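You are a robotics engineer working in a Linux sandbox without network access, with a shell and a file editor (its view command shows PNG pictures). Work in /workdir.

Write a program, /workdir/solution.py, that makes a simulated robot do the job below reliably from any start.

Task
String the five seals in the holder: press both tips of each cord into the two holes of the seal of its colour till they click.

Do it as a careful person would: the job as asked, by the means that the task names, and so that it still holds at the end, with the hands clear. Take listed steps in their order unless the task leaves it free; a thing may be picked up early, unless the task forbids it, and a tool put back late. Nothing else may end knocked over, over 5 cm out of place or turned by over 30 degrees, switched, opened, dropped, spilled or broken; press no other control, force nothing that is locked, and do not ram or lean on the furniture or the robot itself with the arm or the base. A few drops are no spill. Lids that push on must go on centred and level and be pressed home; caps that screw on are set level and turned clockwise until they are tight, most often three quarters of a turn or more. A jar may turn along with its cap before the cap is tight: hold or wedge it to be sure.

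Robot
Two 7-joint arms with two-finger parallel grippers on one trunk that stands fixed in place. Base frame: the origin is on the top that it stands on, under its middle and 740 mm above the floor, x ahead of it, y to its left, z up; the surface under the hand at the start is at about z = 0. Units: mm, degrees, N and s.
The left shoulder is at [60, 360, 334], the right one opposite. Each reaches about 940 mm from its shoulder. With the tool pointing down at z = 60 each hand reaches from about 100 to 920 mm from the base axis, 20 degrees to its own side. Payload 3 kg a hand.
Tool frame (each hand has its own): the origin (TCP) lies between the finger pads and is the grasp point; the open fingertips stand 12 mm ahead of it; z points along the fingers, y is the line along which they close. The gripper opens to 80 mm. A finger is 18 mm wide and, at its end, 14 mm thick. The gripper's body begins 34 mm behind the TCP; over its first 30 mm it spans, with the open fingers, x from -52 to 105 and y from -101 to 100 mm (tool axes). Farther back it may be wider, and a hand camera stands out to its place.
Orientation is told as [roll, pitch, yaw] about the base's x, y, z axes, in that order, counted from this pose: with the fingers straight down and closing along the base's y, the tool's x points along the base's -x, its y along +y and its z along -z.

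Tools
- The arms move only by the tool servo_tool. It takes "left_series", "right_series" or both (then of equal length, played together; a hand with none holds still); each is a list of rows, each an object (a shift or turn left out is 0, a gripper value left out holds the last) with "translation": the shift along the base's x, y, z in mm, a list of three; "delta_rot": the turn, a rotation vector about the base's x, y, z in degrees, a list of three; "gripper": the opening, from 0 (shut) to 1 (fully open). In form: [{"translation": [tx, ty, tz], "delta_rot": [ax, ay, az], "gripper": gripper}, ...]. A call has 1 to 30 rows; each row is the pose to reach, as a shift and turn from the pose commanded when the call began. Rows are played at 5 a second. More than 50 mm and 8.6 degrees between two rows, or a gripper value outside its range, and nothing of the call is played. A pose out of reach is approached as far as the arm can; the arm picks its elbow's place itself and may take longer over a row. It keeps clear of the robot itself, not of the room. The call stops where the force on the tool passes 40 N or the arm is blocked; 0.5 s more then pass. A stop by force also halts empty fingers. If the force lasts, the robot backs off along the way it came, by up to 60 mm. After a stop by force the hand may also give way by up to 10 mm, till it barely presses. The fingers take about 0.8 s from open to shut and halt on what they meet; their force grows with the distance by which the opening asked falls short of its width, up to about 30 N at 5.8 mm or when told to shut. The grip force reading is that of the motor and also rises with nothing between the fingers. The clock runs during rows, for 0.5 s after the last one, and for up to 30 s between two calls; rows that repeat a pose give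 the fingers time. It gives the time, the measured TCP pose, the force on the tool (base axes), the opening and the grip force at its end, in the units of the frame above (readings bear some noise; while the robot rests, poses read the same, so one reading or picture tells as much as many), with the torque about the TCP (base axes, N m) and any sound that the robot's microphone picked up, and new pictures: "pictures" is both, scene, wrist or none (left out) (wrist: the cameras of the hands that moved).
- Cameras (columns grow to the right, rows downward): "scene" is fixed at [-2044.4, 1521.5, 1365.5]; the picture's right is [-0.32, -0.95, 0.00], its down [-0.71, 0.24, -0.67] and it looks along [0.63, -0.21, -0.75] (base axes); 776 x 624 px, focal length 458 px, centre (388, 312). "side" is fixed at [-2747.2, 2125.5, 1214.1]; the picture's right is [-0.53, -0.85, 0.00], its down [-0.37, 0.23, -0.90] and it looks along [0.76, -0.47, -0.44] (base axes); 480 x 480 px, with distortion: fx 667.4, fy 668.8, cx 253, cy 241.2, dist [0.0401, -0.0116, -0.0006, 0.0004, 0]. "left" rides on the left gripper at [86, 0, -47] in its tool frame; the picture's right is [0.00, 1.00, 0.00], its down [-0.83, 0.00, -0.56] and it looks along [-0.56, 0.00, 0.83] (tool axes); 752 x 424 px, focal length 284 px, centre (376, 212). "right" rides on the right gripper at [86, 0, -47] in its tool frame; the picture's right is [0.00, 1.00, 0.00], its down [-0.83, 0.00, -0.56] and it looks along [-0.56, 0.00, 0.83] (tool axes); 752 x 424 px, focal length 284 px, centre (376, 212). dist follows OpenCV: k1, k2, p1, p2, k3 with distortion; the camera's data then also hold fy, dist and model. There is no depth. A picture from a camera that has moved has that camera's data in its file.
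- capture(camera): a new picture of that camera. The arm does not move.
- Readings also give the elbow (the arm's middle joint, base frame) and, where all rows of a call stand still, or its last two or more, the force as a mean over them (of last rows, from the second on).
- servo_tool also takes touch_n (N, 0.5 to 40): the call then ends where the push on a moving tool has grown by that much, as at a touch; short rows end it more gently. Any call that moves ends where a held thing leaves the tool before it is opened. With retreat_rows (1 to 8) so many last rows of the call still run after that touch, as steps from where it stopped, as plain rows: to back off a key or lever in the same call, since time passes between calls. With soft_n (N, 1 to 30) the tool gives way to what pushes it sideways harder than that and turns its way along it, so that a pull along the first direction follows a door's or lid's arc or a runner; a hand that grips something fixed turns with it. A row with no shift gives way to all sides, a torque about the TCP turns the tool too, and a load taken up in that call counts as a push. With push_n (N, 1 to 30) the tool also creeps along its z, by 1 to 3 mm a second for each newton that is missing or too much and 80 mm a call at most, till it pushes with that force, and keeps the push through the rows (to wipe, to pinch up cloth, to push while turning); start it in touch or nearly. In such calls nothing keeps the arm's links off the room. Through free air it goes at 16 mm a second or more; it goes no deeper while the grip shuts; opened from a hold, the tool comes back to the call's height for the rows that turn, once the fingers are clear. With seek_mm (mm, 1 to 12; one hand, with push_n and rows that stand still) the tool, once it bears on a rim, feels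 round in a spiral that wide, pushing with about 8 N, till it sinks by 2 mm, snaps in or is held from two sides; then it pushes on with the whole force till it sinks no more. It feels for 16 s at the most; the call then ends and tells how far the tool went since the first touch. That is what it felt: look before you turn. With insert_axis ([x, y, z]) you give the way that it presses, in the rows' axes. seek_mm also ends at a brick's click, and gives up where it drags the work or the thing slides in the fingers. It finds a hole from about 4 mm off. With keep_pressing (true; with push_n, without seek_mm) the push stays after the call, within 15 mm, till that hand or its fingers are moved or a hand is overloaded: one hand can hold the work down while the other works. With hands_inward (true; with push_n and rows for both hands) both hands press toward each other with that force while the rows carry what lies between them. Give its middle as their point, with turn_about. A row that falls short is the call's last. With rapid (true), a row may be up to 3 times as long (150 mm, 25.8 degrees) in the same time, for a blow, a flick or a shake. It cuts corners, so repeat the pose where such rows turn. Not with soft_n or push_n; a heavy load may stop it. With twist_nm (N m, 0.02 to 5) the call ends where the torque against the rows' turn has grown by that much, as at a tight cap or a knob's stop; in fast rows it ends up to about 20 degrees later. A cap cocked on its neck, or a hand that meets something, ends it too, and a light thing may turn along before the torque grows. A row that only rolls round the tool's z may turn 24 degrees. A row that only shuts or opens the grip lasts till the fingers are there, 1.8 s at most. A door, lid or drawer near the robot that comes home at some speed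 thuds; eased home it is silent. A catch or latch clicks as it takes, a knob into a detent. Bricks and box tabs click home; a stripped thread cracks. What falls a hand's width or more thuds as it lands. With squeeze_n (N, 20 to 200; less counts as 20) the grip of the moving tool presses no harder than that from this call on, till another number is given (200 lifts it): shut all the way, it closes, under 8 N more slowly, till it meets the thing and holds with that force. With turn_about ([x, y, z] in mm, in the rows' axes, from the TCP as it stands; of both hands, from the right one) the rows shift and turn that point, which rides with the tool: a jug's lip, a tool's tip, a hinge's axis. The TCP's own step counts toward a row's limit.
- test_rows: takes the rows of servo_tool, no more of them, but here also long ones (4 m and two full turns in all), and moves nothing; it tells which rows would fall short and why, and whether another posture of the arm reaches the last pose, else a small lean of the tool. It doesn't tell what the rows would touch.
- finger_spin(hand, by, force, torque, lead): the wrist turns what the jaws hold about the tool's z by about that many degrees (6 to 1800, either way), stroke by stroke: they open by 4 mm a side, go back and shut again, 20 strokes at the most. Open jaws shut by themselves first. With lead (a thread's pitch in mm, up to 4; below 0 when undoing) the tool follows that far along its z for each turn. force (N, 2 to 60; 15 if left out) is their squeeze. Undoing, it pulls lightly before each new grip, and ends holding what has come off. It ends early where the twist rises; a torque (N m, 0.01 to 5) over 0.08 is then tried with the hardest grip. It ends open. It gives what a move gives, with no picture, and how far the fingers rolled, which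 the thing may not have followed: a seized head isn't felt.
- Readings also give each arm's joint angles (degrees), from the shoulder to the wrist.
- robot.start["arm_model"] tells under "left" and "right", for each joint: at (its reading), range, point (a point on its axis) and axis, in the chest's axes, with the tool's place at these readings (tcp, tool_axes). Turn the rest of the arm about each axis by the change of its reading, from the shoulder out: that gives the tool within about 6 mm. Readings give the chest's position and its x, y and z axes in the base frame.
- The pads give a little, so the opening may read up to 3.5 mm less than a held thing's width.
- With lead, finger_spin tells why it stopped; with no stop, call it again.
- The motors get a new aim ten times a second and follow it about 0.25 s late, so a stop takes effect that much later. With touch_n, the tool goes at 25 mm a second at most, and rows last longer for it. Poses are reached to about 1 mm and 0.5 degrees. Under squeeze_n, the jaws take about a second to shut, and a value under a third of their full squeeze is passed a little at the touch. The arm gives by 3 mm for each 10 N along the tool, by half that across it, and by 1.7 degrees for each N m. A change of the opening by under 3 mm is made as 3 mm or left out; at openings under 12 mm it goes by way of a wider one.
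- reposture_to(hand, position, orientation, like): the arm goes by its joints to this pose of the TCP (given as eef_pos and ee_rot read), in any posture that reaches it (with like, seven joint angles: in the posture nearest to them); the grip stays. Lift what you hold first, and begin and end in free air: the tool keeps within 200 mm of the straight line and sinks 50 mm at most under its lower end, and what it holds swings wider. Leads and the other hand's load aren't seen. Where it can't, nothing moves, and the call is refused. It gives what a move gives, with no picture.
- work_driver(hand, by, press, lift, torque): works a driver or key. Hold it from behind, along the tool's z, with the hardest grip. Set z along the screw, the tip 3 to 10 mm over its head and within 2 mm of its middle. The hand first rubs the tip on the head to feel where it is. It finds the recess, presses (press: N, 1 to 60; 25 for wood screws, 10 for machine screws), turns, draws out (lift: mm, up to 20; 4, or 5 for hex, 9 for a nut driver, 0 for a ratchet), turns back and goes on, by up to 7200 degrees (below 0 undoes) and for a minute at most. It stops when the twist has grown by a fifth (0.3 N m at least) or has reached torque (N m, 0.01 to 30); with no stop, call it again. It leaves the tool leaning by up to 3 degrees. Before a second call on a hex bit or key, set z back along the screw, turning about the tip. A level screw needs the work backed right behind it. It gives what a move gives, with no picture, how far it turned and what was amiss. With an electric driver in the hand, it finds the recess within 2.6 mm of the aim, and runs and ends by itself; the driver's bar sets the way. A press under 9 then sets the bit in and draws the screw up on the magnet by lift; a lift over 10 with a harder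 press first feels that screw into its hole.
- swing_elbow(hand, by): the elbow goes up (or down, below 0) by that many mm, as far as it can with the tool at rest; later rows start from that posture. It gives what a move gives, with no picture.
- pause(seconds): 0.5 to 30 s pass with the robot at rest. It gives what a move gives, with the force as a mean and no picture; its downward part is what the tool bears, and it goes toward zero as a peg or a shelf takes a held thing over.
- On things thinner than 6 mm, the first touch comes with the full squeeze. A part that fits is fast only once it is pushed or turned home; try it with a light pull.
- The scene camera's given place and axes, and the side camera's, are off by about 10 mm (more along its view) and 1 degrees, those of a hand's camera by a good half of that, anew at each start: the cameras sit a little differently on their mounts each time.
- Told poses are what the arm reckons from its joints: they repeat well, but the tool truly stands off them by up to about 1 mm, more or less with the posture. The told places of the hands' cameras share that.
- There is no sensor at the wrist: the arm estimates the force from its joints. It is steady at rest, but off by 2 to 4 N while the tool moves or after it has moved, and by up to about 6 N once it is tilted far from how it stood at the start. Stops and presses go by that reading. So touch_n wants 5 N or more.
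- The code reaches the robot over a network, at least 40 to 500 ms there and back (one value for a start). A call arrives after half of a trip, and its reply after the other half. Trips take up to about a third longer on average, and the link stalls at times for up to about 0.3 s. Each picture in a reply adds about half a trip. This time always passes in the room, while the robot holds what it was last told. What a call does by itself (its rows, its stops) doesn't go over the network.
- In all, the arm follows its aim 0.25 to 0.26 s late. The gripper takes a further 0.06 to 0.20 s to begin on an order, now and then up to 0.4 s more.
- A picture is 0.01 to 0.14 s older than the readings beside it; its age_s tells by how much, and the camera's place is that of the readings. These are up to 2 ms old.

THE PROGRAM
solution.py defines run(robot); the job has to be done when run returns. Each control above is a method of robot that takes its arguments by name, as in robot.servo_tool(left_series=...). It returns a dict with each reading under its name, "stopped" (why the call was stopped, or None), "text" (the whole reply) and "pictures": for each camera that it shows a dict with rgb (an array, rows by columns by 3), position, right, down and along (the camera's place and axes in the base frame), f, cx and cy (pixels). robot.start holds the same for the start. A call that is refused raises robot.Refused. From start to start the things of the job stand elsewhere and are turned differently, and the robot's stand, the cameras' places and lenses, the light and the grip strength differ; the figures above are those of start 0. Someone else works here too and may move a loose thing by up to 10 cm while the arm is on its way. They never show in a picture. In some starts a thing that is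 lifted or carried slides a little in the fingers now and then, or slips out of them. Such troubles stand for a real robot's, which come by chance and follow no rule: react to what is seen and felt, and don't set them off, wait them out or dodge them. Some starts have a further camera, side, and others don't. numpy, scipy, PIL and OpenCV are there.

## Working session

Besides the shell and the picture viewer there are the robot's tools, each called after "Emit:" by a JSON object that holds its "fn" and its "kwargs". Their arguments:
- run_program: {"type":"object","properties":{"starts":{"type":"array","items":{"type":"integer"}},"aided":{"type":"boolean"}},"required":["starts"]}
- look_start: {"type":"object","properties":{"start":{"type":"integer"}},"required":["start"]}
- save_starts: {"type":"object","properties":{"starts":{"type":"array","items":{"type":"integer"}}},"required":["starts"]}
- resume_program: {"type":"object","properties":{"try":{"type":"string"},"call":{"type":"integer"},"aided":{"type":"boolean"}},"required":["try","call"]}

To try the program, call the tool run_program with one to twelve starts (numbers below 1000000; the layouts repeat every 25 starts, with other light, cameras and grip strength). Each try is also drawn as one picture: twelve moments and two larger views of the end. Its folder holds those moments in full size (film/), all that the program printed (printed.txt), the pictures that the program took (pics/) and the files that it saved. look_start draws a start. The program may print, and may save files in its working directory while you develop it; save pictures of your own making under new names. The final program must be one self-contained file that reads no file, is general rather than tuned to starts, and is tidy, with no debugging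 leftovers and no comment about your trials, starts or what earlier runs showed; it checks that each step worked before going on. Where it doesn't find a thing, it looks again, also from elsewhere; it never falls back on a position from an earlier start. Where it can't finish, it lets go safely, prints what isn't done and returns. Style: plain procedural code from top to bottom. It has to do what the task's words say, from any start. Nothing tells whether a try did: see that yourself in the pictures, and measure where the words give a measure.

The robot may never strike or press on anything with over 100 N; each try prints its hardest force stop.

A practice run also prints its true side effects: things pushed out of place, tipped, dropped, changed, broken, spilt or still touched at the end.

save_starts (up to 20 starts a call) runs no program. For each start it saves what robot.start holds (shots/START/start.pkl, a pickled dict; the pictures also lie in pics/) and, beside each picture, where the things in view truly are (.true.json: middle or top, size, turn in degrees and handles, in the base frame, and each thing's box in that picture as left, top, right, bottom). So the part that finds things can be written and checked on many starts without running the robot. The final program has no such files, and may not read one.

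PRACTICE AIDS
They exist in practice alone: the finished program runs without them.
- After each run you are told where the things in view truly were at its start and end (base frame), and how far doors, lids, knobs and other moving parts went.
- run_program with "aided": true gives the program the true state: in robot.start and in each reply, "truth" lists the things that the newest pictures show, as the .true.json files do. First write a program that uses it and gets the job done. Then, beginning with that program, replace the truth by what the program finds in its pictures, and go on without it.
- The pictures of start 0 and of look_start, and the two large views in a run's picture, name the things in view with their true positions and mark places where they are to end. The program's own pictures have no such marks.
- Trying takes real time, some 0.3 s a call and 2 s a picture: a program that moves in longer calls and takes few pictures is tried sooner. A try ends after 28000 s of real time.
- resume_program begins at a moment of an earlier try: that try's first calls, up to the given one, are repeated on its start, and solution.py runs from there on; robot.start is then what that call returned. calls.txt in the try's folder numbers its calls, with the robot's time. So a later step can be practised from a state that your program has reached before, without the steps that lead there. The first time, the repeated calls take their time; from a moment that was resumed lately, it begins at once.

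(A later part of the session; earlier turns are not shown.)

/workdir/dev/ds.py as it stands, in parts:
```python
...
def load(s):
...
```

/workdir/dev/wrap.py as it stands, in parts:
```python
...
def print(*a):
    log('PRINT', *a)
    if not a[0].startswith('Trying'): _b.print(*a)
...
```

Emit:
{"fn": "run_program", "kwargs": {"starts": [302,304,306,310,312,314,315,317,318,319,321,322]}}

```text
start 302: the program ran to its end; ended at 2033 s after 1468 calls; force stops 0; side effects: none; picture: runs/033_start302/film.png
truly, at the start (base frame, mm): seal chart middle [453.0, 5.0, 89.0], turned -67.0 degrees; green cord cone middle [556.0, -570.0, 84.0], turned -90.0 degrees; white cord cone middle [506.0, -690.0, 84.0], turned -90.0 degrees; gold seal middle [271.0, 10.0, 31.0], turned -90.0 degrees; red seal middle [271.0, 90.0, 31.0], turned -90.0 degrees; blue seal middle [271.0, -70.0, 31.0], turned -90.0 degrees
truly, at the end (base frame, mm): red cord middle [245.0, 75.0, 66.0]; red cord tip middle [271.0, 79.0, 60.0], turned -63.0 degrees; red cord tip middle [271.0, 100.0, 61.0], turned 34.0 degrees; gold cord middle [243.0, 31.0, 59.0]; gold cord tip middle [271.0, 0.0, 60.0], turned -62.0 degrees; gold cord tip middle [271.0, 21.0, 60.0], turned 163.0 degrees; blue cord middle [256.0, -94.0, 54.0]; blue cord tip middle [271.0, -59.0, 60.0], turned 111.0 degrees; blue cord tip middle [271.0, -80.0, 60.0], turned -12.0 degrees; green cord middle [241.0, -147.0, 56.0]; green cord tip middle [271.0, -164.0, 61.0], turned -29.0 degrees; green cord tip middle [271.0, -143.0, 60.0], turned 146.0 degrees; white cord middle [247.0, -208.0, 49.0]; white cord tip middle [271.0, -240.0, 60.0], turned -73.0 degrees; white cord tip middle [271.0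, -219.0, 60.0], turned -110.0 degrees; green cord cone middle [556.0, -570.0, 84.0], turned -90.0 degrees
Trying again: the green tip cannot be taken as it lies.
Trying again: a green tip is not in its hole.
All five seals are strung.

start 304: the program ran to its end; ended at 1550 s after 972 calls; force stops 0; side effects: none; picture: runs/033_start304/film.png
truly, at the start (base frame, mm): seal chart middle [532.0, 30.0, 89.0], turned -95.0 degrees; green cord cone middle [556.0, -520.0, 84.0], turned -90.0 degrees; white seal middle [271.0, -180.0, 31.0], turned -90.0 degrees; red seal middle [271.0, 140.0, 31.0], turned -90.0 degrees; gold seal middle [271.0, 60.0, 31.0], turned -90.0 degrees; green seal middle [271.0, -100.0, 31.0], turned -90.0 degrees; white cord cone middle [506.0, -640.0, 84.0], turned -90.0 degrees; blue seal middle [271.0, -20.0, 31.0], turned -90.0 degrees
truly, at the end (base frame, mm): red cord middle [239.0, 157.0, 63.0]; red cord tip middle [271.0, 129.0, 60.0], turned -116.0 degrees; red cord tip middle [271.0, 150.0, 60.0], turned 151.0 degrees; gold cord middle [242.0, 53.0, 64.0]; gold cord tip middle [271.0, 49.0, 60.0], turned 118.0 degrees; blue cord middle [237.0, -13.0, 66.0]; blue cord tip middle [271.0, -31.0, 60.0], turned -145.0 degrees; green cord middle [271.0, -74.0, 64.0]; green cord tip middle [271.0, -111.0, 60.0], turned 108.0 degrees; green cord tip middle [271.0, -90.0, 60.0], turned 107.0 degrees; white cord middle [245.0, -159.0, 65.0]; white cord tip middle [272.0, -169.0, 60.0], turned -162.0 degrees; white cord tip middle [271.0, -191.0, 60.0], turned 63.0 degrees; green cord cone middle [556.0, -520.0, 84.0], turned -90.0 degrees; box of seals middle [516.0, 550.0, 50.0], turned -85.0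 degrees; white cord cone middle [506.0, -640.0, 84.0], turned -90.0 degrees
All five seals are strung.

start 306: the program ran to its end; ended at 1691 s after 1142 calls; force stops 0; side effects: none; picture: runs/033_start306/film.png
truly, at the start (base frame, mm): seal chart middle [442.0, 71.0, 89.0], turned -98.0 degrees; green cord cone middle [556.0, -520.0, 84.0], turned -90.0 degrees; red seal middle [271.0, 140.0, 31.0], turned -90.0 degrees; blue seal middle [271.0, -20.0, 31.0], turned -90.0 degrees; white cord cone middle [506.0, -640.0, 84.0], turned -90.0 degrees; green seal middle [271.0, -100.0, 31.0], turned -90.0 degrees; white seal middle [271.0, -180.0, 31.0], turned -90.0 degrees
truly, at the end (base frame, mm): red cord middle [246.0, 164.0, 66.0]; red cord tip middle [271.0, 129.0, 60.0], turned -162.0 degrees; red cord tip middle [271.0, 150.0, 60.0], turned 107.0 degrees; gold cord middle [238.0, 53.0, 60.0]; gold cord tip middle [271.0, 70.0, 60.0], turned 158.0 degrees; blue cord tip middle [271.0, -10.0, 60.0], turned -110.0 degrees; green cord middle [259.0, -65.0, 61.0]; green cord tip middle [271.0, -111.0, 60.0], turned 78.0 degrees; green cord tip middle [271.0, -90.0, 60.0], turned 170.0 degrees; white cord middle [247.0, -155.0, 57.0]; white cord tip middle [271.0, -191.0, 60.0], turned -118.0 degrees; white cord tip middle [271.0, -170.0, 60.0], turned -49.0 degrees; green cord cone middle [556.0, -520.0, 84.0], turned -90.0 degrees; box of seals middle [516.0, 550.0, 50.0], turned -85.0 degrees; white cord cone middle [506.0, -640.0, 84.0], turned -90.0 degrees
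All five seals are strung.

start 310: the program ran to its end; ended at 1419 s after 1002 calls; force stops 0; side effects: none; picture: runs/033_start310/film.png
truly, at the start (base frame, mm): seal chart middle [459.0, -83.0, 89.0], turned -66.0 degrees; green cord cone middle [556.0, -470.0, 84.0], turned -90.0 degrees; box of seals middle [516.0, 600.0, 50.0], turned -85.0 degrees; white seal middle [271.0, -130.0, 31.0], turned -90.0 degrees; green seal middle [271.0, -50.0, 31.0], turned -90.0 degrees
truly, at the end (base frame, mm): red cord middle [257.0, 211.0, 61.0]; red cord tip middle [272.0, 200.0, 60.0], turned 171.0 degrees; red cord tip middle [272.0, 179.0, 60.0], turned -124.0 degrees; gold cord middle [252.0, 122.0, 51.0]; gold cord tip middle [271.0, 120.0, 60.0], turned -80.0 degrees; green cord middle [250.0, -22.0, 61.0]; green cord tip middle [271.0, -40.0, 60.0], turned -159.0 degrees; green cord tip middle [271.0, -61.0, 60.0], turned 162.0 degrees; white cord middle [268.0, -94.0, 68.0]; white cord tip middle [271.0, -120.0, 60.0], turned 117.0 degrees; white cord tip middle [271.0, -141.0, 60.0], turned -18.0 degrees; green cord cone middle [556.0, -470.0, 84.0], turned -90.0 degrees; white cord cone middle [506.0, -590.0, 84.0], turned -90.0 degrees; box of seals middle [516.0, 600.0, 50.0], turned -85.0 degrees
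Trying again: the arm finds no way to its next posture.
All five seals are strung.

start 312: the program ran to its end; ended at 2477 s after 1537 calls; force stops 1, the hardest at 48 N; side effects: seal red tipped; seal white tipped; picture: runs/033_start312/film.png
truly, at the start (base frame, mm): red cord middle [125.0, -63.0, 2.0]; gold cord middle [139.0, 169.0, 2.0]; blue cord middle [49.0, -103.0, 2.0]; blue cord tip middle [119.0, -109.0, 4.0], turned -111.0 degrees; green cord middle [108.0, 84.0, 3.0]; green cord tip middle [175.0, 82.0, 4.0], turned -68.0 degrees; white cord middle [129.0, 62.0, 4.0]; white cord tip middle [210.0, 46.0, 4.0], turned -98.0 degrees; seal chart middle [479.0, 91.0, 89.0], turned -95.0 degrees; box of seals middle [516.0, 600.0, 50.0], turned -85.0 degrees; white seal middle [271.0, -130.0, 31.0], turned -90.0 degrees; green seal middle [271.0, -50.0, 31.0], turned -90.0 degrees; green cord cone middle [556.0, -470.0, 84.0], turned -90.0 degrees; red seal middle [271.0, 190.0, 31.0], turned -90.0 degrees; blue seal middle [271.0, 30.0, 31.0], turned -90.0 degrees; gold seal middle [271.0, 110.0, 31.0], turned -90.0 degrees
truly, at the end (base frame, mm): red cord middle [232.0, -170.0, 24.0]; red cord tip middle [182.0, -114.0, 4.0], turned 11.0 degrees; gold cord middle [254.0, 96.0, 62.0]; gold cord tip middle [271.0, 100.0, 60.0], turned -117.0 degrees; gold cord tip middle [271.0, 121.0, 60.0], turned -117.0 degrees; blue cord middle [236.0, 32.0, 63.0]; blue cord tip middle [271.0, 20.0, 60.0], turned -29.0 degrees; blue cord tip middle [271.0, 41.0, 60.0], turned -34.0 degrees; green cord middle [265.0, -46.0, 62.0]; green cord tip middle [271.0, -60.0, 60.0], turned 163.0 degrees; green cord tip middle [271.0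, -39.0, 60.0], turned -63.0 degrees; white cord middle [169.0, -179.0, 9.0]; green cord cone middle [556.0, -470.0, 84.0], turned -90.0 degrees; white cord cone middle [506.0, -590.0, 84.0], turned -90.0 degrees; box of seals middle [516.0, 600.0, 50.0], turned -85.0 degrees
Trying again: a white tip is not in its hole.
Trying again: a white tip is not in its hole.
Trying again: a white tip is not in its hole.
Trying again: the arm was stopped on its way.
Trying again: the white tip is not where it was seen.
Trying again: the white tip cannot be taken as it lies.
Trying again: something lies under the fingers.
Trying again: the white tip cannot be taken as it lies.
Not done: 2 white tip(s) not in the seal.

start 314: the program ran to its end; ended at 1475 s after 1088 calls; force stops 0; side effects: none; picture: runs/033_start314/film.png
truly, at the start (base frame, mm): seal chart middle [537.0, -71.0, 89.0], turned -92.0 degrees; green cord cone middle [556.0, -570.0, 84.0], turned -90.0 degrees; white cord cone middle [506.0, -690.0, 84.0], turned -90.0 degrees; green seal middle [271.0, -150.0, 31.0], turned -90.0 degrees; white seal middle [271.0, -230.0, 31.0], turned -90.0 degrees
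truly, at the end (base frame, mm): red cord middle [273.0, 55.0, 69.0]; red cord tip middle [271.0, 80.0, 60.0], turned 71.0 degrees; red cord tip middle [270.0, 100.0, 60.0], turned -18.0 degrees; gold cord middle [282.0, 45.0, 63.0]; gold cord tip middle [271.0, -1.0, 60.0], turned -153.0 degrees; gold cord tip middle [271.0, 20.0, 60.0], turned 163.0 degrees; blue cord middle [258.0, -106.0, 65.0]; blue cord tip middle [271.0, -80.0, 60.0], turned -15.0 degrees; blue cord tip middle [271.0, -59.0, 60.0], turned -16.0 degrees; green cord middle [242.0, -173.0, 65.0]; green cord tip middle [270.0, -161.0, 60.0], turned 57.0 degrees; green cord tip middle [270.0, -139.0, 60.0], turned -168.0 degrees; white cord middle [237.0, -245.0, 65.0]; white cord tip middle [271.0, -240.0, 60.0], turned 16.0 degrees; white cord tip middle [271.0, -220.0, 60.0], turned 63.0 degrees; green cord cone middle [556.0, -570.0, 84.0], turned -90.0 degrees
All five seals are strung.

start 315: the program ran to its end; ended at 1351 s after 984 calls; force stops 0; side effects: none; picture: runs/033_start315/film.png
truly, at the start (base frame, mm): seal chart middle [471.0, 5.0, 89.0], turned -107.0 degrees; box of seals middle [516.0, 600.0, 50.0], turned -85.0 degrees; red seal middle [271.0, 190.0, 31.0], turned -90.0 degrees; white seal middle [271.0, -130.0, 31.0], turned -90.0 degrees; green seal middle [271.0, -50.0, 31.0], turned -90.0 degrees; blue seal middle [271.0, 30.0, 31.0], turned -90.0 degrees
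truly, at the end (base frame, mm): red cord middle [234.0, 188.0, 65.0]; red cord tip middle [271.0, 180.0, 60.0], turned 62.0 degrees; red cord tip middle [271.0, 201.0, 60.0], turned -34.0 degrees; gold cord middle [291.0, 139.0, 70.0]; gold cord tip middle [271.0, 121.0, 60.0], turned 27.0 degrees; gold cord tip middle [271.0, 100.0, 60.0], turned 27.0 degrees; blue cord middle [261.0, 32.0, 58.0]; blue cord tip middle [271.0, 41.0, 60.0], turned 163.0 degrees; blue cord tip middle [271.0, 20.0, 60.0], turned -17.0 degrees; green cord middle [241.0, -37.0, 62.0]; green cord tip middle [271.0, -39.0, 60.0], turned 107.0 degrees; green cord tip middle [271.0, -60.0, 60.0], turned -73.0 degrees; white cord middle [265.0, -166.0, 66.0]; white cord tip middle [271.0, -140.0, 60.0], turned -68.0 degrees; white cord tip middle [271.0, -119.0, 60.0], turned 154.0 degrees; green cord cone middle [556.0, -470.0, 84.0], turned -90.0 degrees
Trying again: the arm finds no way to its next posture.
Trying again: the gold tip cannot be taken as it lies.
All five seals are strung.

start 317: the program ran to its end; ended at 1182 s after 949 calls; force stops 0; side effects: none; picture: runs/033_start317/film.png
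truly, at the start (base frame, mm): seal chart middle [477.0, -101.0, 89.0], turned -110.0 degrees; box of seals middle [516.0, 600.0, 50.0], turned -85.0 degrees; white seal middle [271.0, -130.0, 31.0], turned -90.0 degrees; green seal middle [271.0, -50.0, 31.0], turned -90.0 degrees; green cord cone middle [556.0, -470.0, 84.0], turned -90.0 degrees
truly, at the end (base frame, mm): red cord middle [277.0, 226.0, 64.0]; red cord tip middle [271.0, 200.0, 61.0], turned 145.0 degrees; red cord tip middle [271.0, 179.0, 60.0], turned -163.0 degrees; blue cord middle [238.0, 28.0, 56.0]; blue cord tip middle [271.0, 20.0, 60.0], turned 107.0 degrees; blue cord tip middle [271.0, 41.0, 60.0], turned -28.0 degrees; green cord middle [237.0, -47.0, 64.0]; green cord tip middle [271.0, -39.0, 60.0], turned -35.0 degrees; green cord tip middle [271.0, -60.0, 60.0], turned -73.0 degrees; white cord middle [248.0, -101.0, 63.0]; white cord tip middle [271.0, -119.0, 60.0], turned -73.0 degrees; white cord tip middle [271.0, -140.0, 60.0], turned -118.0 degrees; green cord cone middle [556.0, -470.0, 84.0], turned -90.0 degrees; white cord cone middle [506.0, -590.0, 84.0], turned -90.0 degrees; box of seals middle [516.0, 600.0, 50.0], turned -85.0 degrees; seal chart middle [477.0, -101.0, 89.0], turned -110.0 degrees
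Trying again: something lies under the fingers.
All five seals are strung.

start 318: the program ran to its end; ended at 1940 s after 1550 calls; force stops 1, the hardest at 48 N; side effects: none; picture: runs/033_start318/film.png
truly, at the start (base frame, mm): box of seals middle [516.0, 600.0, 50.0], turned -85.0 degrees; seal chart middle [476.0, -17.0, 89.0], turned -100.0 degrees; white seal middle [271.0, -130.0, 31.0], turned -90.0 degrees; green seal middle [271.0, -50.0, 31.0], turned -90.0 degrees; red seal middle [271.0, 190.0, 31.0], turned -90.0 degrees; blue seal middle [271.0, 30.0, 31.0], turned -90.0 degrees; green cord cone middle [556.0, -470.0, 84.0], turned -90.0 degrees
truly, at the end (base frame, mm): red cord middle [248.0, 165.0, 52.0]; red cord tip middle [271.0, 200.0, 60.0], turned 101.0 degrees; red cord tip middle [271.0, 179.0, 60.0], turned -73.0 degrees; gold cord middle [248.0, 103.0, 49.0]; gold cord tip middle [271.0, 99.0, 60.0], turned -19.0 degrees; gold cord tip middle [271.0, 120.0, 60.0], turned 153.0 degrees; blue cord middle [243.0, 37.0, 61.0]; blue cord tip middle [271.0, 40.0, 60.0], turned -118.0 degrees; blue cord tip middle [271.0, 19.0, 60.0], turned 61.0 degrees; green cord middle [256.0, -13.0, 71.0]; green cord tip middle [271.0, -60.0, 60.0], turned 152.0 degrees; green cord tip middle [271.0, -39.0, 60.0], turned -123.0 degrees; white cord middle [283.0, -124.0, 58.0]; white cord tip middle [271.0, -140.0, 61.0], turned -74.0 degrees; white cord tip middle [272.0, -119.0, 60.0], turned 64.0 degrees; green cord cone middle [556.0, -470.0, 84.0], turned -90.0 degrees
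Trying again: a white tip is not in its hole.
Trying again: a gold tip is not in its hole.
Trying again: the arm finds no way to its next posture.
Trying again: the green tip sits badly in the fingers.
All five seals are strung.

start 319: the program ran to its end; ended at 1159 s after 930 calls; force stops 0; side effects: none; picture: runs/033_start319/film.png
truly, at the start (base frame, mm): seal chart middle [492.0, -48.0, 89.0], turned -76.0 degrees; box of seals middle [516.0, 600.0, 50.0], turned -85.0 degrees; green cord cone middle [556.0, -470.0, 84.0], turned -90.0 degrees
truly, at the end (base frame, mm): red cord middle [234.0, 197.0, 64.0]; red cord tip middle [271.0, 200.0, 60.0], turned -81.0 degrees; red cord tip middle [271.0, 179.0, 60.0], turned -162.0 degrees; gold cord middle [248.0, 121.0, 57.0]; gold cord tip middle [271.0, 99.0, 61.0], turned 162.0 degrees; blue cord middle [240.0, 47.0, 61.0]; blue cord tip middle [271.0, 19.0, 60.0], turned -101.0 degrees; blue cord tip middle [271.0, 40.0, 60.0], turned -146.0 degrees; green cord middle [261.0, -21.0, 57.0]; green cord tip middle [271.0, -39.0, 60.0], turned 17.0 degrees; green cord tip middle [271.0, -60.0, 60.0], turned 17.0 degrees; white cord middle [247.0, -111.0, 63.0]; white cord tip middle [271.0, -141.0, 60.0], turned 162.0 degrees; white cord tip middle [271.0, -120.0, 60.0], turned 30.0 degrees; green cord cone middle [556.0, -470.0, 84.0], turned -90.0 degrees; white cord cone middle [506.0, -590.0, 84.0], turned -90.0 degrees
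All five seals are strung.

start 321: the program ran to its end; ended at 1628 s after 984 calls; force stops 0; side effects: none; picture: runs/033_start321/film.png
truly, at the start (base frame, mm): blue cord middle [132.0, -88.0, 2.0]; seal chart middle [497.0, 166.0, 89.0], turned -80.0 degrees; red seal middle [271.0, 190.0, 31.0], turned -90.0 degrees; box of seals middle [516.0, 600.0, 50.0], turned -85.0 degrees; blue seal middle [271.0, 30.0, 31.0], turned -90.0 degrees; white seal middle [271.0, -130.0, 31.0], turned -90.0 degrees; green seal middle [271.0, -50.0, 31.0], turned -90.0 degrees; green cord cone middle [556.0, -470.0, 84.0], turned -90.0 degrees
truly, at the end (base frame, mm): red cord middle [295.0, 174.0, 64.0]; red cord tip middle [271.0, 180.0, 60.0], turned 145.0 degrees; red cord tip middle [271.0, 201.0, 60.0], turned -124.0 degrees; gold cord middle [235.0, 102.0, 65.0]; gold cord tip middle [271.0, 100.0, 60.0], turned -29.0 degrees; gold cord tip middle [271.0, 121.0, 60.0], turned -118.0 degrees; blue cord middle [255.0, 48.0, 58.0]; blue cord tip middle [271.0, 19.0, 60.0], turned -18.0 degrees; blue cord tip middle [271.0, 40.0, 60.0], turned -108.0 degrees; green cord middle [253.0, -45.0, 64.0]; green cord tip middle [271.0, -61.0, 60.0], turned 169.0 degrees; green cord tip middle [272.0, -40.0, 60.0], turned 81.0 degrees; white cord middle [256.0, -98.0, 63.0]; white cord tip middle [271.0, -141.0, 60.0], turned -163.0 degrees; white cord tip middle [271.0, -120.0, 60.0], turned 62.0 degrees; green cord cone middle [556.0, -470.0, 84.0], turned -90.0 degrees
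All five seals are strung.

start 322: the program ran to its end; ended at 1360 s after 955 calls; force stops 0; side effects: none; picture: runs/033_start322/film.png
truly, at the start (base frame, mm): seal chart middle [429.0, 34.0, 89.0], turned -104.0 degrees; green seal middle [271.0, -50.0, 31.0], turned -90.0 degrees; white seal middle [271.0, -130.0, 31.0], turned -90.0 degrees; box of seals middle [516.0, 600.0, 50.0], turned -85.0 degrees; gold seal middle [271.0, 110.0, 31.0], turned -90.0 degrees; green cord cone middle [556.0, -470.0, 84.0], turned -90.0 degrees
truly, at the end (base frame, mm): red cord middle [240.0, 199.0, 57.0]; red cord tip middle [271.0, 179.0, 60.0], turned 151.0 degrees; red cord tip middle [272.0, 200.0, 60.0], turned 100.0 degrees; gold cord middle [291.0, 131.0, 49.0]; gold cord tip middle [271.0, 120.0, 60.0], turned -119.0 degrees; gold cord tip middle [271.0, 99.0, 60.0], turned 9.0 degrees; blue cord middle [237.0, 30.0, 61.0]; blue cord tip middle [271.0, 20.0, 60.0], turned -109.0 degrees; blue cord tip middle [271.0, 41.0, 60.0], turned 25.0 degrees; green cord middle [250.0, -68.0, 64.0]; green cord tip middle [272.0, -39.0, 60.0], turned -25.0 degrees; green cord tip middle [271.0, -60.0, 60.0], turned 100.0 degrees; white cord middle [244.0, -137.0, 60.0]; white cord tip middle [271.0, -120.0, 60.0], turned 108.0 degrees; white cord tip middle [271.0, -141.0, 60.0], turned 10.0 degrees; green cord cone middle [556.0, -470.0, 84.0], turned -90.0 degrees
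Trying again: a gold tip is not home.
All five seals are strung.
```

View /workdir/runs/033_start312/film.png

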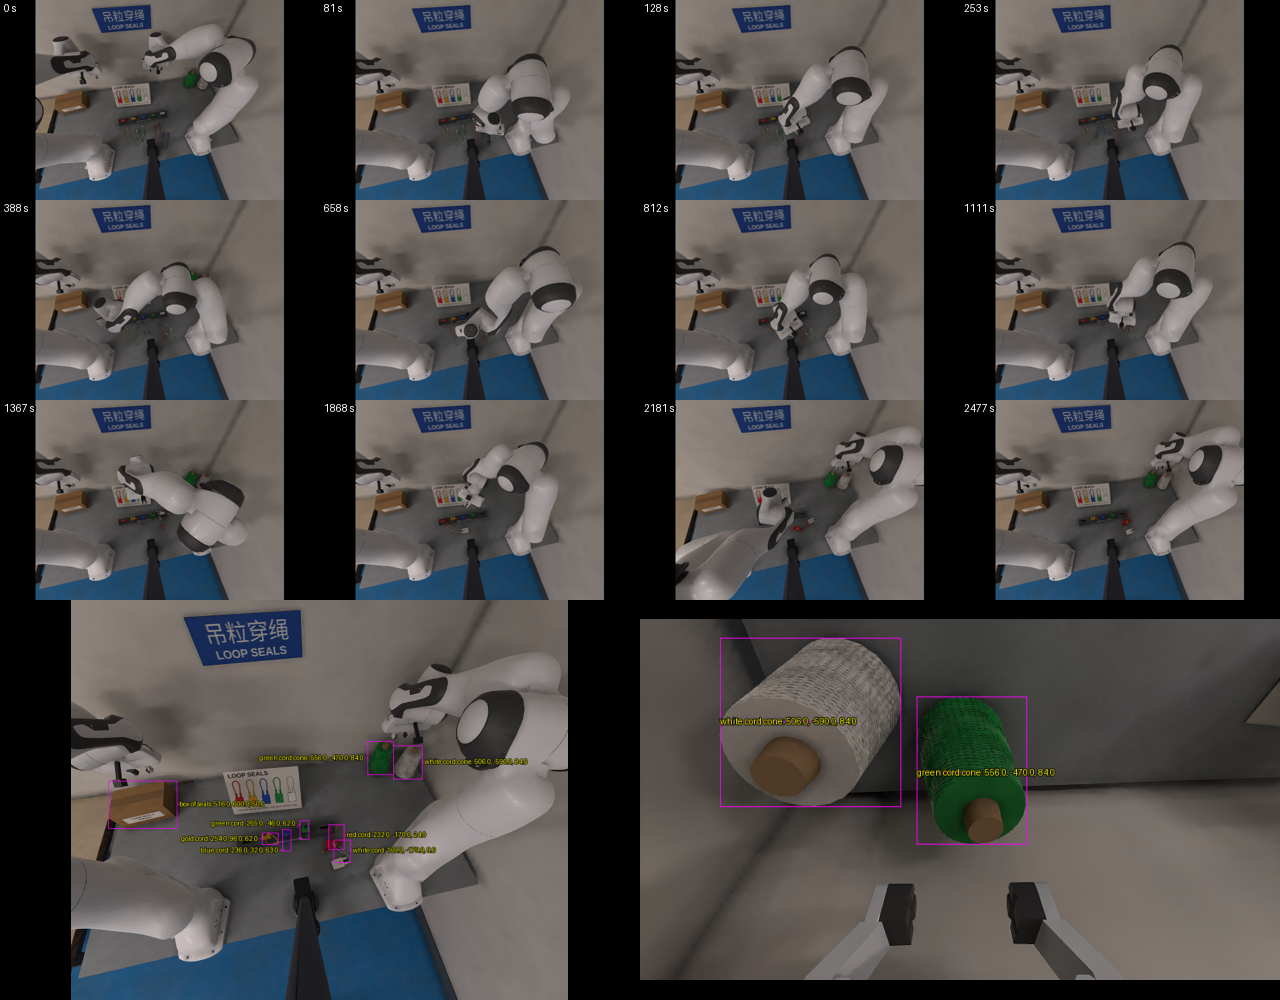

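```bash
cd /workdir; ls runs/033_start312; ls runs/033_start312/pics | grep png | wc -l; cat dev/pic.py; cat dev/frompics.py; cat dev/wrap.py
```

```text
calls.txt
film
film.png
pics
printed.txt
solution.py
230
import sys, glob, re, os, cv2, numpy as np
# pic.py run cols scale crop call...
run, cols, scale, crop = sys.argv[1], int(sys.argv[2]), float(sys.argv[3]), sys.argv[4]
d = '/workdir/runs/' + run if os.path.isdir('/workdir/runs/' + run) else glob.glob('/workdir/runs/%s*' % run)[0]
num = lambda f: int(re.findall(r'\d+', os.path.basename(f))[0])
shots = sorted(map(num, glob.glob(d + '/shot*.pkl')))
pics = sorted([f for f in glob.glob(d + '/pics/*.png') if num(f) > 0], key=num)
ims = []
for c in sys.argv[5:]:
    k = int(np.argmin([abs(s - int(c)) for s in shots]))
    im = cv2.imread(pics[k])
    if crop != '-':
        x0, y0, x1, y1 = map(int, crop.split(',')); im = im[y0:y1, x0:x1]
    im = cv2.resize(im, None, fx=scale, fy=scale, interpolation=cv2.INTER_CUBIC if scale > 1 else cv2.INTER_AREA)
    cv2.putText(im, 'c%d' % shots[k], (4, 16), 0, 0.5, (0, 255, 255), 1)
    ims.append(im)
while len(ims) % cols: ims.append(0 * ims[0])
cv2.imwrite('/tmp/v.png', np.vstack([np.hstack(ims[i:i + cols]) for i in range(0, len(ims), cols)]))
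import sys, glob, re, os, json
exec(open('/workdir/solution.py').read())
np.set_printoptions(precision=2, suppress=True, linewidth=200, legacy='1.25')
num = lambda f: int(re.findall(r'\d+', os.path.basename(f))[0])
def pics_of(run): return [f for f in sorted(glob.glob('/workdir/runs/%s/pics/*.png' % run), key=num) if num(f) > 0]
def shot_of(f, mounts, opening):
    j = json.load(open(f[:-3] + 'json')); hand = re.findall(r'(left|right)\.png', f)[0]
    axes = np.array([j['right'], j['down'], j['along']]).T @ CAMERA_AXES.T
    place = np.array(j['position']) - axes @ CAMERA_PLACE
    return new_shot(dict(j, rgb=cv2.imread(f)[..., ::-1]), place, axes, opening, mounts[hand])
def mounts_of(run):
    mounts = {h: np.zeros(6) for h in HANDS}
    for h in HANDS:
        shots = [shot_of(f, mounts, 15) for f in [f for f in pics_of(run) if h in os.path.basename(f)][:4]]
        seen = [seals_in(s, np.array([271., 0, 0]), (50, 380)) for s in shots]
        fit_mount(shots, seen)
    return mounts


# ---- practice only
import pickle as _pk, time as _time, builtins as _b
np.set_printoptions(precision=1, suppress=True, linewidth=250, legacy='1.25')
_S = SimpleNamespace(job=None, n=0, truth=[], f=None, calls=0)
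def log(*a):
    if _S.f is None: _S.f = open('log.txt', 'w')
    _b.print('%4d c%d' % (_S.job.now['time_s'], _S.calls), *a, file=_S.f, flush=True)
def print(*a):
    log('PRINT', *a)
    if not a[0].startswith('Trying'): _b.print(*a)
def truth(job, x):
    if isinstance(x, str):
        return [t['centre'] for t in _S.truth if t['name'] == x + ' seal']
    T = [t for t in _S.truth if t['name'] == x.colour + ' cord tip']
    if not T: return ''
    t = min(T, key=lambda t: np.linalg.norm(t['centre'] - x.centre))
    return 'T-me %s yaw %s tilt %s' % (t['centre'] - x.centre, t.get('yaw'), t.get('tilt'))
class _R:
    def __init__(s, r): s.r = r; s.start = r.start; s.Refused = r.Refused
    def __getattr__(s, name):
        def call(**k):
            try: out = getattr(s.r, name)(**k)
            except s.Refused as e:
                log('REFUSED', name, str(e)[:30], k.get('hand'), joints(_S.job, k.get('hand', 'left')).round().tolist(), np.round(k.get('like', [])).tolist()); raise
            s_ = out.get('stopped'); _S.calls += 1
            if name == 'reposture_to' and _S.job.held: _S.top = max(getattr(_S, 'top', 0), out[k['hand'] + '_eef_pos'][2])
            elif getattr(_S, 'top', 0) and not _S.job.held:
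                if _S.top > 170: log('top', round(_S.top))
                _S.top = 0
            if 'truth' in out: _S.truth = out['truth']
            if s_ and 'as much as was asked' not in s_: log('STOPPED', name, s_[:90], *[out.get(_S.job.hand + k) for k in ('_joint angles', '_eef_pos', '_wrist_force', '_ft_torque')], s_[90:400])
            for key in out:
                if 'out of reach' in key: log('SHORT', str(out[key])[:150])
            if out.get('heard'): log('HEARD', out['heard'])
            if 'heard' not in out and any(w in out.get('text', '') for w in ('snap', 'pop', 'thud')): log('TEXTHEARD', out['text'][-200:])
            return out
        return call
_new_job, _look, _survey = new_job, look, survey
def new_job(robot):
    _S.job = _new_job(_R(robot)); return _S.job
def look(job, hand):
    shot = _look(job, hand)
    _pk.dump(dict({k: v for k, v in vars(shot).items() if k != 'rgb'}, truth=_S.truth, hand=hand, q=joints(job, hand), held=job.held), open('shot%03d.pkl' % _S.calls, 'wb'))
    return shot
def watch(job, what):
    if len(job.filled[job.colour]) + (what in ('pushed', 'opened')) < 2: return
    stale = [t['centre'] for t in _S.truth if t['name'] == job.colour + ' cord tip']
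    look(job, job.hand)
    tips = [t['centre'] for t in _S.truth if t['name'] in (job.colour + ' cord tip', job.colour + ' seal', job.colour + ' cord')]
    log('watch', what, 'PROUD' * any(t[2] > 62 for t in _S.truth and [t['centre'] for t in _S.truth if t['name'] == job.colour + ' cord tip']), tips, stale)
def _save(job, name):
    d = {k: v for k, v in vars(job).items() if k not in ('robot', 'grid', 'ink', 'last_shot', 'tips')}
    d['now'] = {k: v for k, v in job.now.items() if k not in ('pictures', 'text', 'arm_model')}
    _pk.dump(d, open(name + '%03d.pkl' % _S.calls, 'wb'))
def survey(job, colours):
    _save(job, 'job')
    return _survey(job, colours)
```

```bash
cd /workdir && cat > dev/fp.py <<'E'
import sys, glob, re, os, cv2, numpy as np
# fp.py run cols scale crop first last [step]  (by file number)
run, cols, scale, crop = sys.argv[1], int(sys.argv[2]), float(sys.argv[3]), sys.argv[4]
num = lambda f: int(re.findall(r'\d+', os.path.basename(f))[0])
pics = sorted([f for f in glob.glob('/workdir/runs/%s/pics/*.png' % run) if num(f) > 0], key=num)
if ',' in sys.argv[5]:
    want = list(map(int, sys.argv[5].split(',')))
    pics = [min(pics, key=lambda f: abs(num(f) - w)) for w in want]
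else:
    pics = [f for f in pics if int(sys.argv[5]) <= num(f) <= int(sys.argv[6])][::int(sys.argv[7]) if len(sys.argv) > 7 else 1]
ims = []
for f in pics:
    im = cv2.imread(f)
    if crop != '-':
        x0, y0, x1, y1 = map(int, crop.split(',')); im = im[y0:y1, x0:x1]
    im = cv2.resize(im, None, fx=scale, fy=scale, interpolation=cv2.INTER_CUBIC if scale > 1 else cv2.INTER_AREA)
    cv2.putText(im, os.path.basename(f)[:-4], (4, 16), 0, 0.5, (0, 255, 255), 1)
    ims.append(im)
while len(ims) % cols: ims.append(0 * ims[0])
cv2.imwrite('/tmp/v.png', np.vstack([np.hstack(ims[i:i + cols]) for i in range(0, len(ims), cols)]))
print(len(pics))
E
python3 - <<'E'
import glob, json, re, os
num = lambda f: int(re.findall(r'\d+', os.path.basename(f))[0])
fs = sorted([f for f in glob.glob('/workdir/runs/033_start312/pics/*.json') if num(f)>0], key=num)
print(json.load(open(fs[0])).keys())
print([num(f) for f in fs if json.load(open(f))['position'][2] > 310])
E
cat runs/033_start312/printed.txt; sed -n '1,5p' runs/033_start312/calls.txt
```

```text
dict_keys(['position', 'right', 'down', 'along', 'f', 'cx', 'cy', 'age_s'])
[8, 27, 42, 81, 109, 144, 182, 208, 262, 290, 315, 368, 395, 444, 474, 502, 528, 581, 630, 685, 713, 738, 838, 871, 874, 933, 965, 1033, 1063, 1089, 1114, 1142, 1192, 1244, 1313, 1316, 1366, 1369, 1424, 1427, 1462, 1465, 1508, 1511, 1537, 1540, 1583, 1586, 1609]
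Trying again: a white tip is not in its hole.
Trying again: a white tip is not in its hole.
Trying again: a white tip is not in its hole.
Trying again: the arm was stopped on its way.
Trying again: the white tip is not where it was seen.
Trying again: the white tip cannot be taken as it lies.
Trying again: something lies under the fingers.
Trying again: the white tip cannot be taken as it lies.
Not done: 2 white tip(s) not in the seal.
1 2.4 s reposture_to
2 5.8 s reposture_to
3 7.5 s servo_tool
4 10.2 s reposture_to
5 11.6 s pause
```

```bash
cd /workdir && python3 dev/fp.py 033_start312 4 0.8 130,20,630,330 630,685,738,838,871,933,965,1033,1063,1089,1114,1142,1192,1244,1313,1366
```

```text
16
```

View /tmp/v.png

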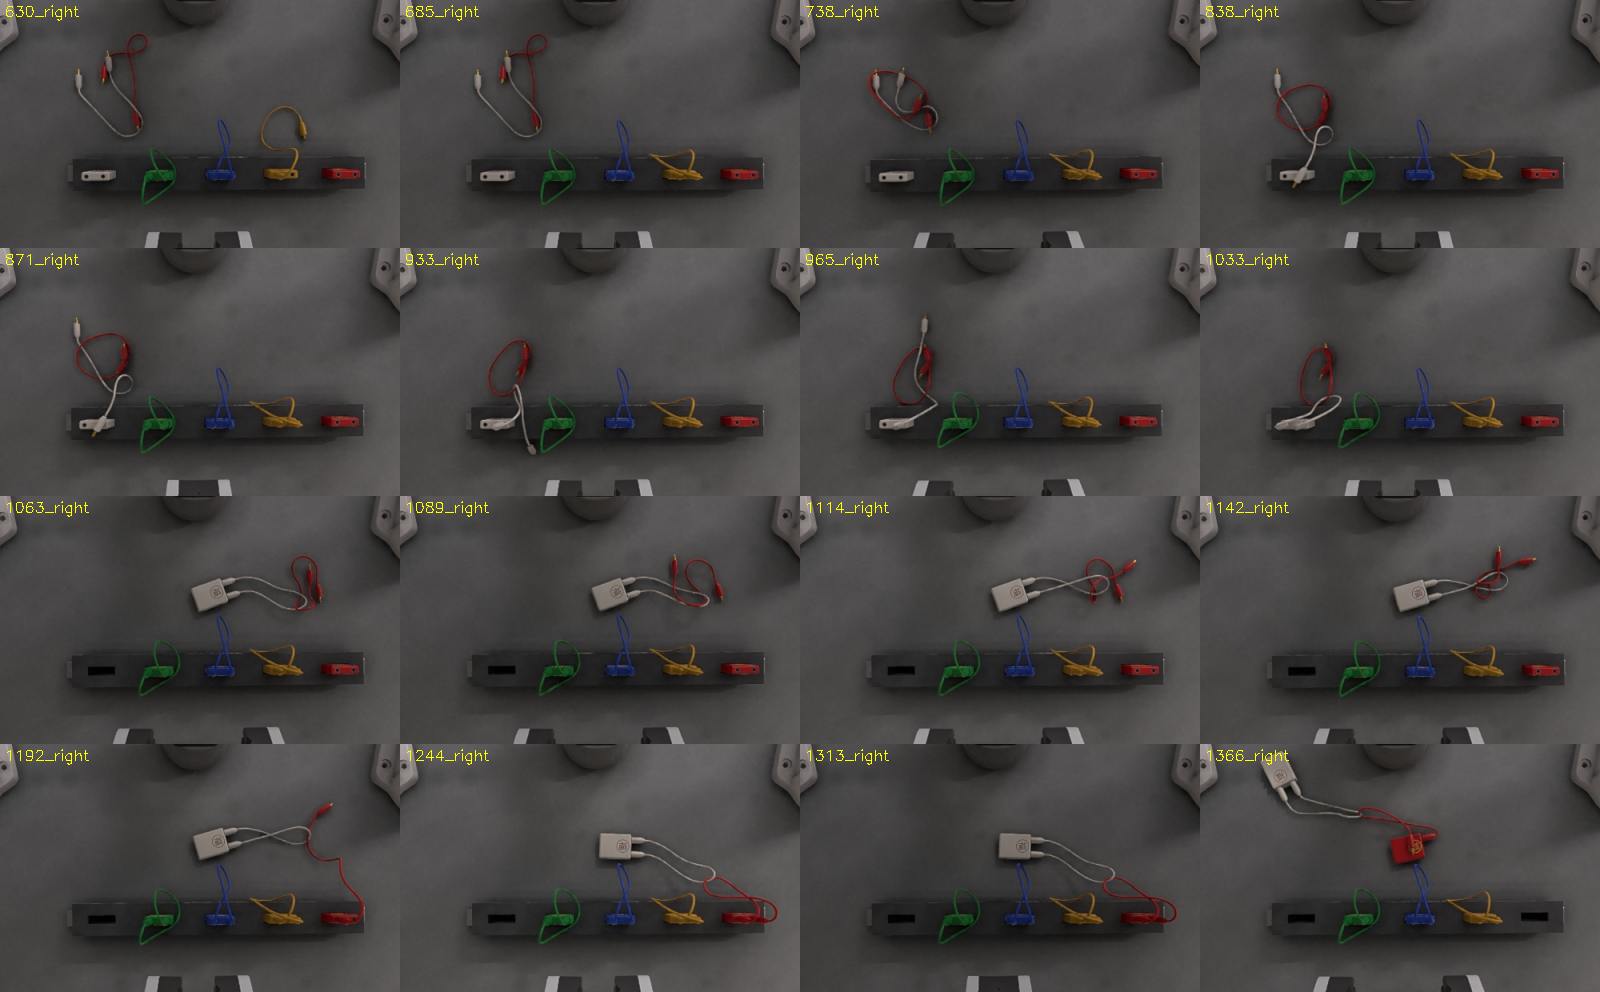

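```bash
cd /workdir && python3 dev/fp.py 033_start312 5 1.25 190,30,440,240 81,109,144,182,262,290,315,444,474,502,528,685,713,738,838; python3 - <<'E'
import glob, json, re, os, numpy as np
num = lambda f: int(re.findall(r'\d+', os.path.basename(f))[0])
fs = sorted([f for f in glob.glob('/workdir/runs/033_start312/pics/*.json') if 680<num(f)<1065], key=num)
print([(num(f), np.round(json.load(open(f))['position']).astype(int).tolist()) for f in fs])
E
```

```text
15
[(685, [244, -1, 336]), (691, [164, -110, 134]), (694, [188, -153, 105]), (713, [244, 0, 336]), (718, [73, 6, 151]), (721, [86, -68, 152]), (738, [244, 0, 336]), (744, [128, -85, 154]), (747, [134, -140, 155]), (756, [113, -131, 154]), (762, [353, -188, 104]), (765, [353, -188, 76]), (768, [353, -188, 56]), (777, [354, -189, 56]), (838, [243, 0, 336]), (845, [406, -183, 80]), (848, [396, -207, 79]), (854, [416, -131, 79]), (857, [416, -155, 79]), (863, [378, -34, 79]), (866, [395, -54, 79]), (871, [244, 0, 336]), (874, [377, -1, 320]), (877, [183, -124, 239]), (880, [183, 123, 239]), (886, [114, -100, 154]), (889, [113, -175, 154]), (899, [115, -176, 153]), (904, [354, -188, 105]), (907, [354, -187, 77]), (910, [354, -188, 56]), (933, [244, -1, 336]), (938, [284, -151, 135]), (941, [301, -98, 134]), (965, [244, -1, 337]), (970, [121, -27, 154]), (973, [108, -101, 154]), (984, [110, -102, 154]), (989, [363, -199, 116]), (992, [362, -199, 89]), (995, [363, -198, 68]), (1004, [365, -199, 68]), (1013, [361, -198, 68]), (1033, [244, 0, 336]), (1038, [90, -40, 133]), (1041, [78, -117, 134]), (1063, [244, 0, 337])]
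```

View /tmp/v.png

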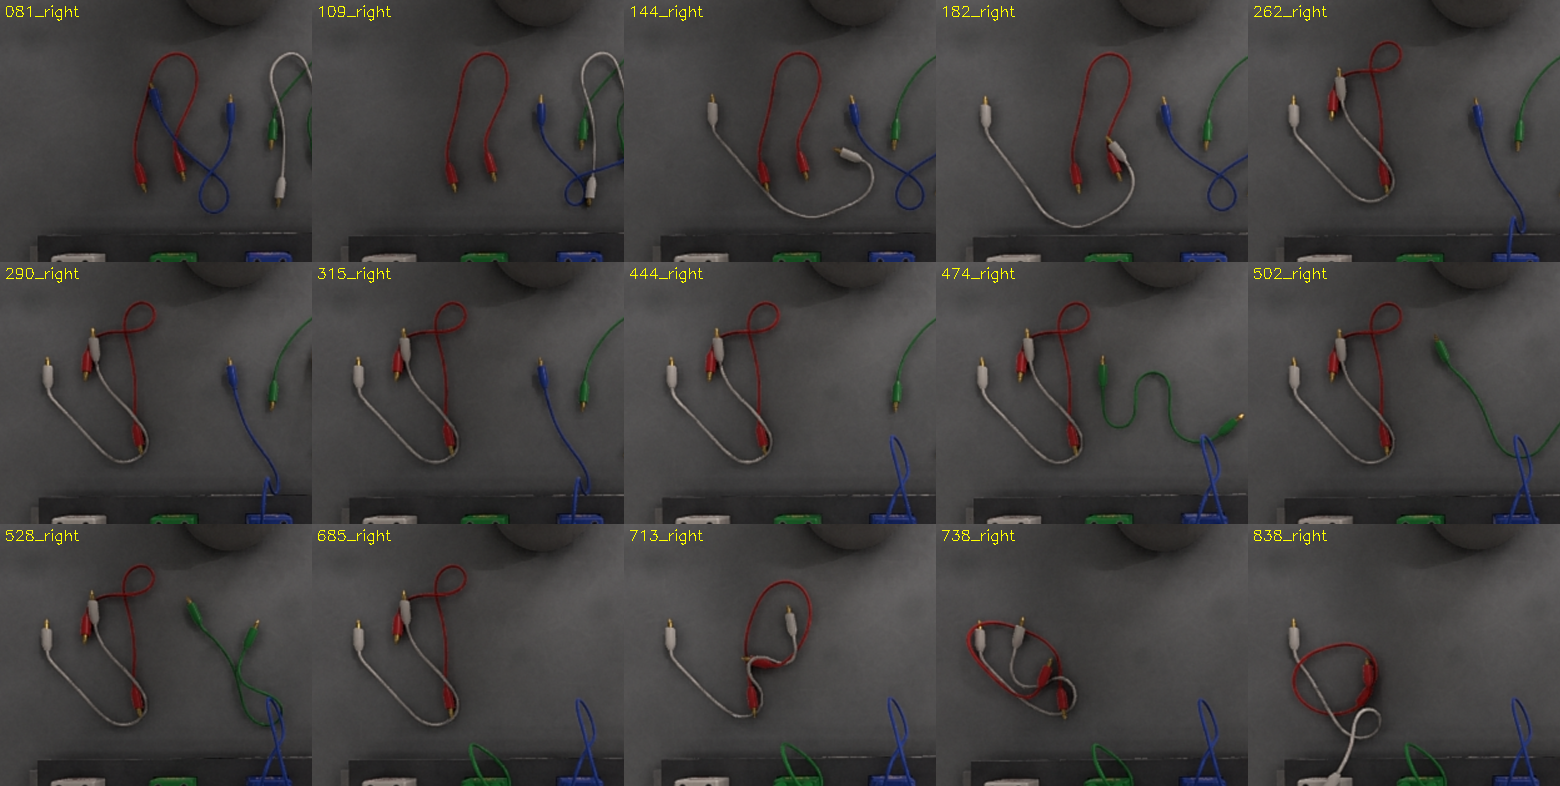

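```bash
cd /workdir && python3 - <<'E'
import glob, json, re, os, numpy as np
num = lambda f: int(re.findall(r'\d+', os.path.basename(f))[0])
for run in sorted(glob.glob('/workdir/runs/03[03]_*')):
    fs = sorted([f for f in glob.glob(run + '/pics/*.json') if 42<=num(f)], key=num)
    out = []; cur = []
    for f in fs:
        j = json.load(open(f)); z = j['position'][2]
        if z > 330:
            low = [c for c in cur if c[1] < 72 and abs(c[2]) < 0.45]
            if low: out.append('%d:%d/%d' % (low[0][0], len(low), low[0][1]))
            cur = []
        else: cur.append((num(f), z, j['along'][2]))
    print(run[-12:], ' '.join(out))
E
```

```text
030_start600 145:1/55 198:1/54 312:1/54 391:1/54 642:1/55 716:1/55 769:1/55 818:1/55 976:1/54 1026:1/55
030_start602 387:1/54 460:1/54 751:1/55 801:1/55 878:1/54 1165:1/55 1246:1/55 1473:1/55 1521:1/56
030_start604 199:1/54 252:1/53 415:1/54 465:1/53 551:1/53 599:1/53 731:1/52 783:1/54 835:1/53 886:1/55
030_start606 207:1/56 259:1/55 403:1/70 485:1/54 564:1/55 672:1/55 812:1/54 989:1/53 1067:1/55 1176:1/54
030_start610 259:1/53 312:1/54 432:1/54 483:1/54 705:1/53 795:1/54 901:1/56 949:1/54 1032:1/55 1081:1/55
030_start613 228:1/55 280:1/53 460:1/56 514:1/52 628:1/55 758:1/54 808:1/54 883:1/55 959:1/55 1008:1/53
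030_start614 145:1/53 200:1/54 317:1/55 373:1/55 570:1/55 620:1/54 766:1/54 816:1/54 864:1/56 915:1/54
030_start615 181:1/56 380:1/54 463:1/54 593:1/55 672:1/55 778:1/54 857:1/55 967:1/55 1019:1/55 1072:1/54
030_start617 223:1/55 276:1/55 481:1/55 561:1/54 623:1/55 674:1/55 785:1/56 860:1/54 966:1/54 1015:1/54
030_start618 208:1/54 261:1/53 345:1/54 399:1/55 543:1/54 594:1/55 705:1/55 782:1/53 865:1/54 915:1/54
030_start622 177:1/55 233:1/54 352:1/54 470:1/54 585:1/54 659:1/54 795:1/53 846:1/54 956:1/54 1030:1/55
030_start624 176:1/54 260:1/55 377:1/54 452:1/55 566:1/55 648:1/54 793:1/56 846:1/55 943:1/54 1013:1/55
033_start302 220:1/54 300:1/55 381:1/54 434:1/53 572:1/55 683:1/53 840:1/55 1035:1/54 1106:1/55 1364:1/55 1442:3/56
033_start304 112:1/53 322:1/54 402:1/55 514:1/54 567:1/55 684:1/54 758:1/55 807:1/53 915:1/54 962:1/54
033_start306 268:1/54 317:1/55 684:1/54 735:1/55 817:1/68 867:1/55 947:1/53 995:1/55 1076:1/54 1126:1/53
033_start310 173:1/53 314:1/53 392:1/54 447:1/53 553:1/53 627:1/54 829:1/54 878:1/54 925:1/53 976:1/54
033_start312 240:1/55 346:1/54 424:1/54 559:1/56 610:1/55 662:1/56 768:2/55 910:1/56 995:3/68 1170:1/53 1220:1/54
033_start314 177:1/55 227:1/54 462:1/54 512:1/56 654:1/56 732:1/53 842:1/55 922:1/55 1000:1/54 1078:1/55
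033_start315 172:1/54 228:1/67 347:1/71 456:1/54 550:1/55 657:1/54 760:1/54 813:1/55 923:1/55 974:1/55
033_start317 251:1/55 304:1/55 356:1/54 409:1/55 523:1/56 571:1/54 679:1/53 753:1/54 860:1/54 935:1/54
033_start318 175:1/54 229:1/54 286:4/56 459:3/54 562:1/53 853:1/53 1216:1/55 1269:1/55 1319:1/53 1477:1/55 1524:1/54
033_start319 138:1/55 194:1/53 308:1/54 413:1/55 494:1/54 605:1/54 654:1/55 760:1/55 839:1/54 915:1/54
033_start321 125:1/71 215:1/53 377:1/54 456:1/54 564:1/54 614:1/54 735:1/54 810:1/54 921:1/56 975:1/55
033_start322 150:1/55 204:1/55 315:1/55 369:1/55 564:1/53 619:1/54 671:1/54 721:1/53 794:1/54 848:1/55
```

```bash
cd /workdir && ls runs/033_start318/pics | grep png | awk -F_ '$1>=250 && $1<=530' | tr '\n' ' '; python3 dev/fp.py 033_start318 6 1.3 276,150,476,400 255 520
```

```text
252_right.png 258_left.png 262_left.png 273_left.png 280_left.png 283_left.png 286_left.png 296_left.png 308_left.png 319_left.png 393_left.png 399_left.png 402_left.png 409_left.png 412_left.png 419_left.png 422_left.png 428_left.png 433_left.png 436_left.png 447_left.png 453_left.png 456_left.png 459_left.png 469_left.png 481_left.png 507_left.png 511_left.png 514_left.png 28
```

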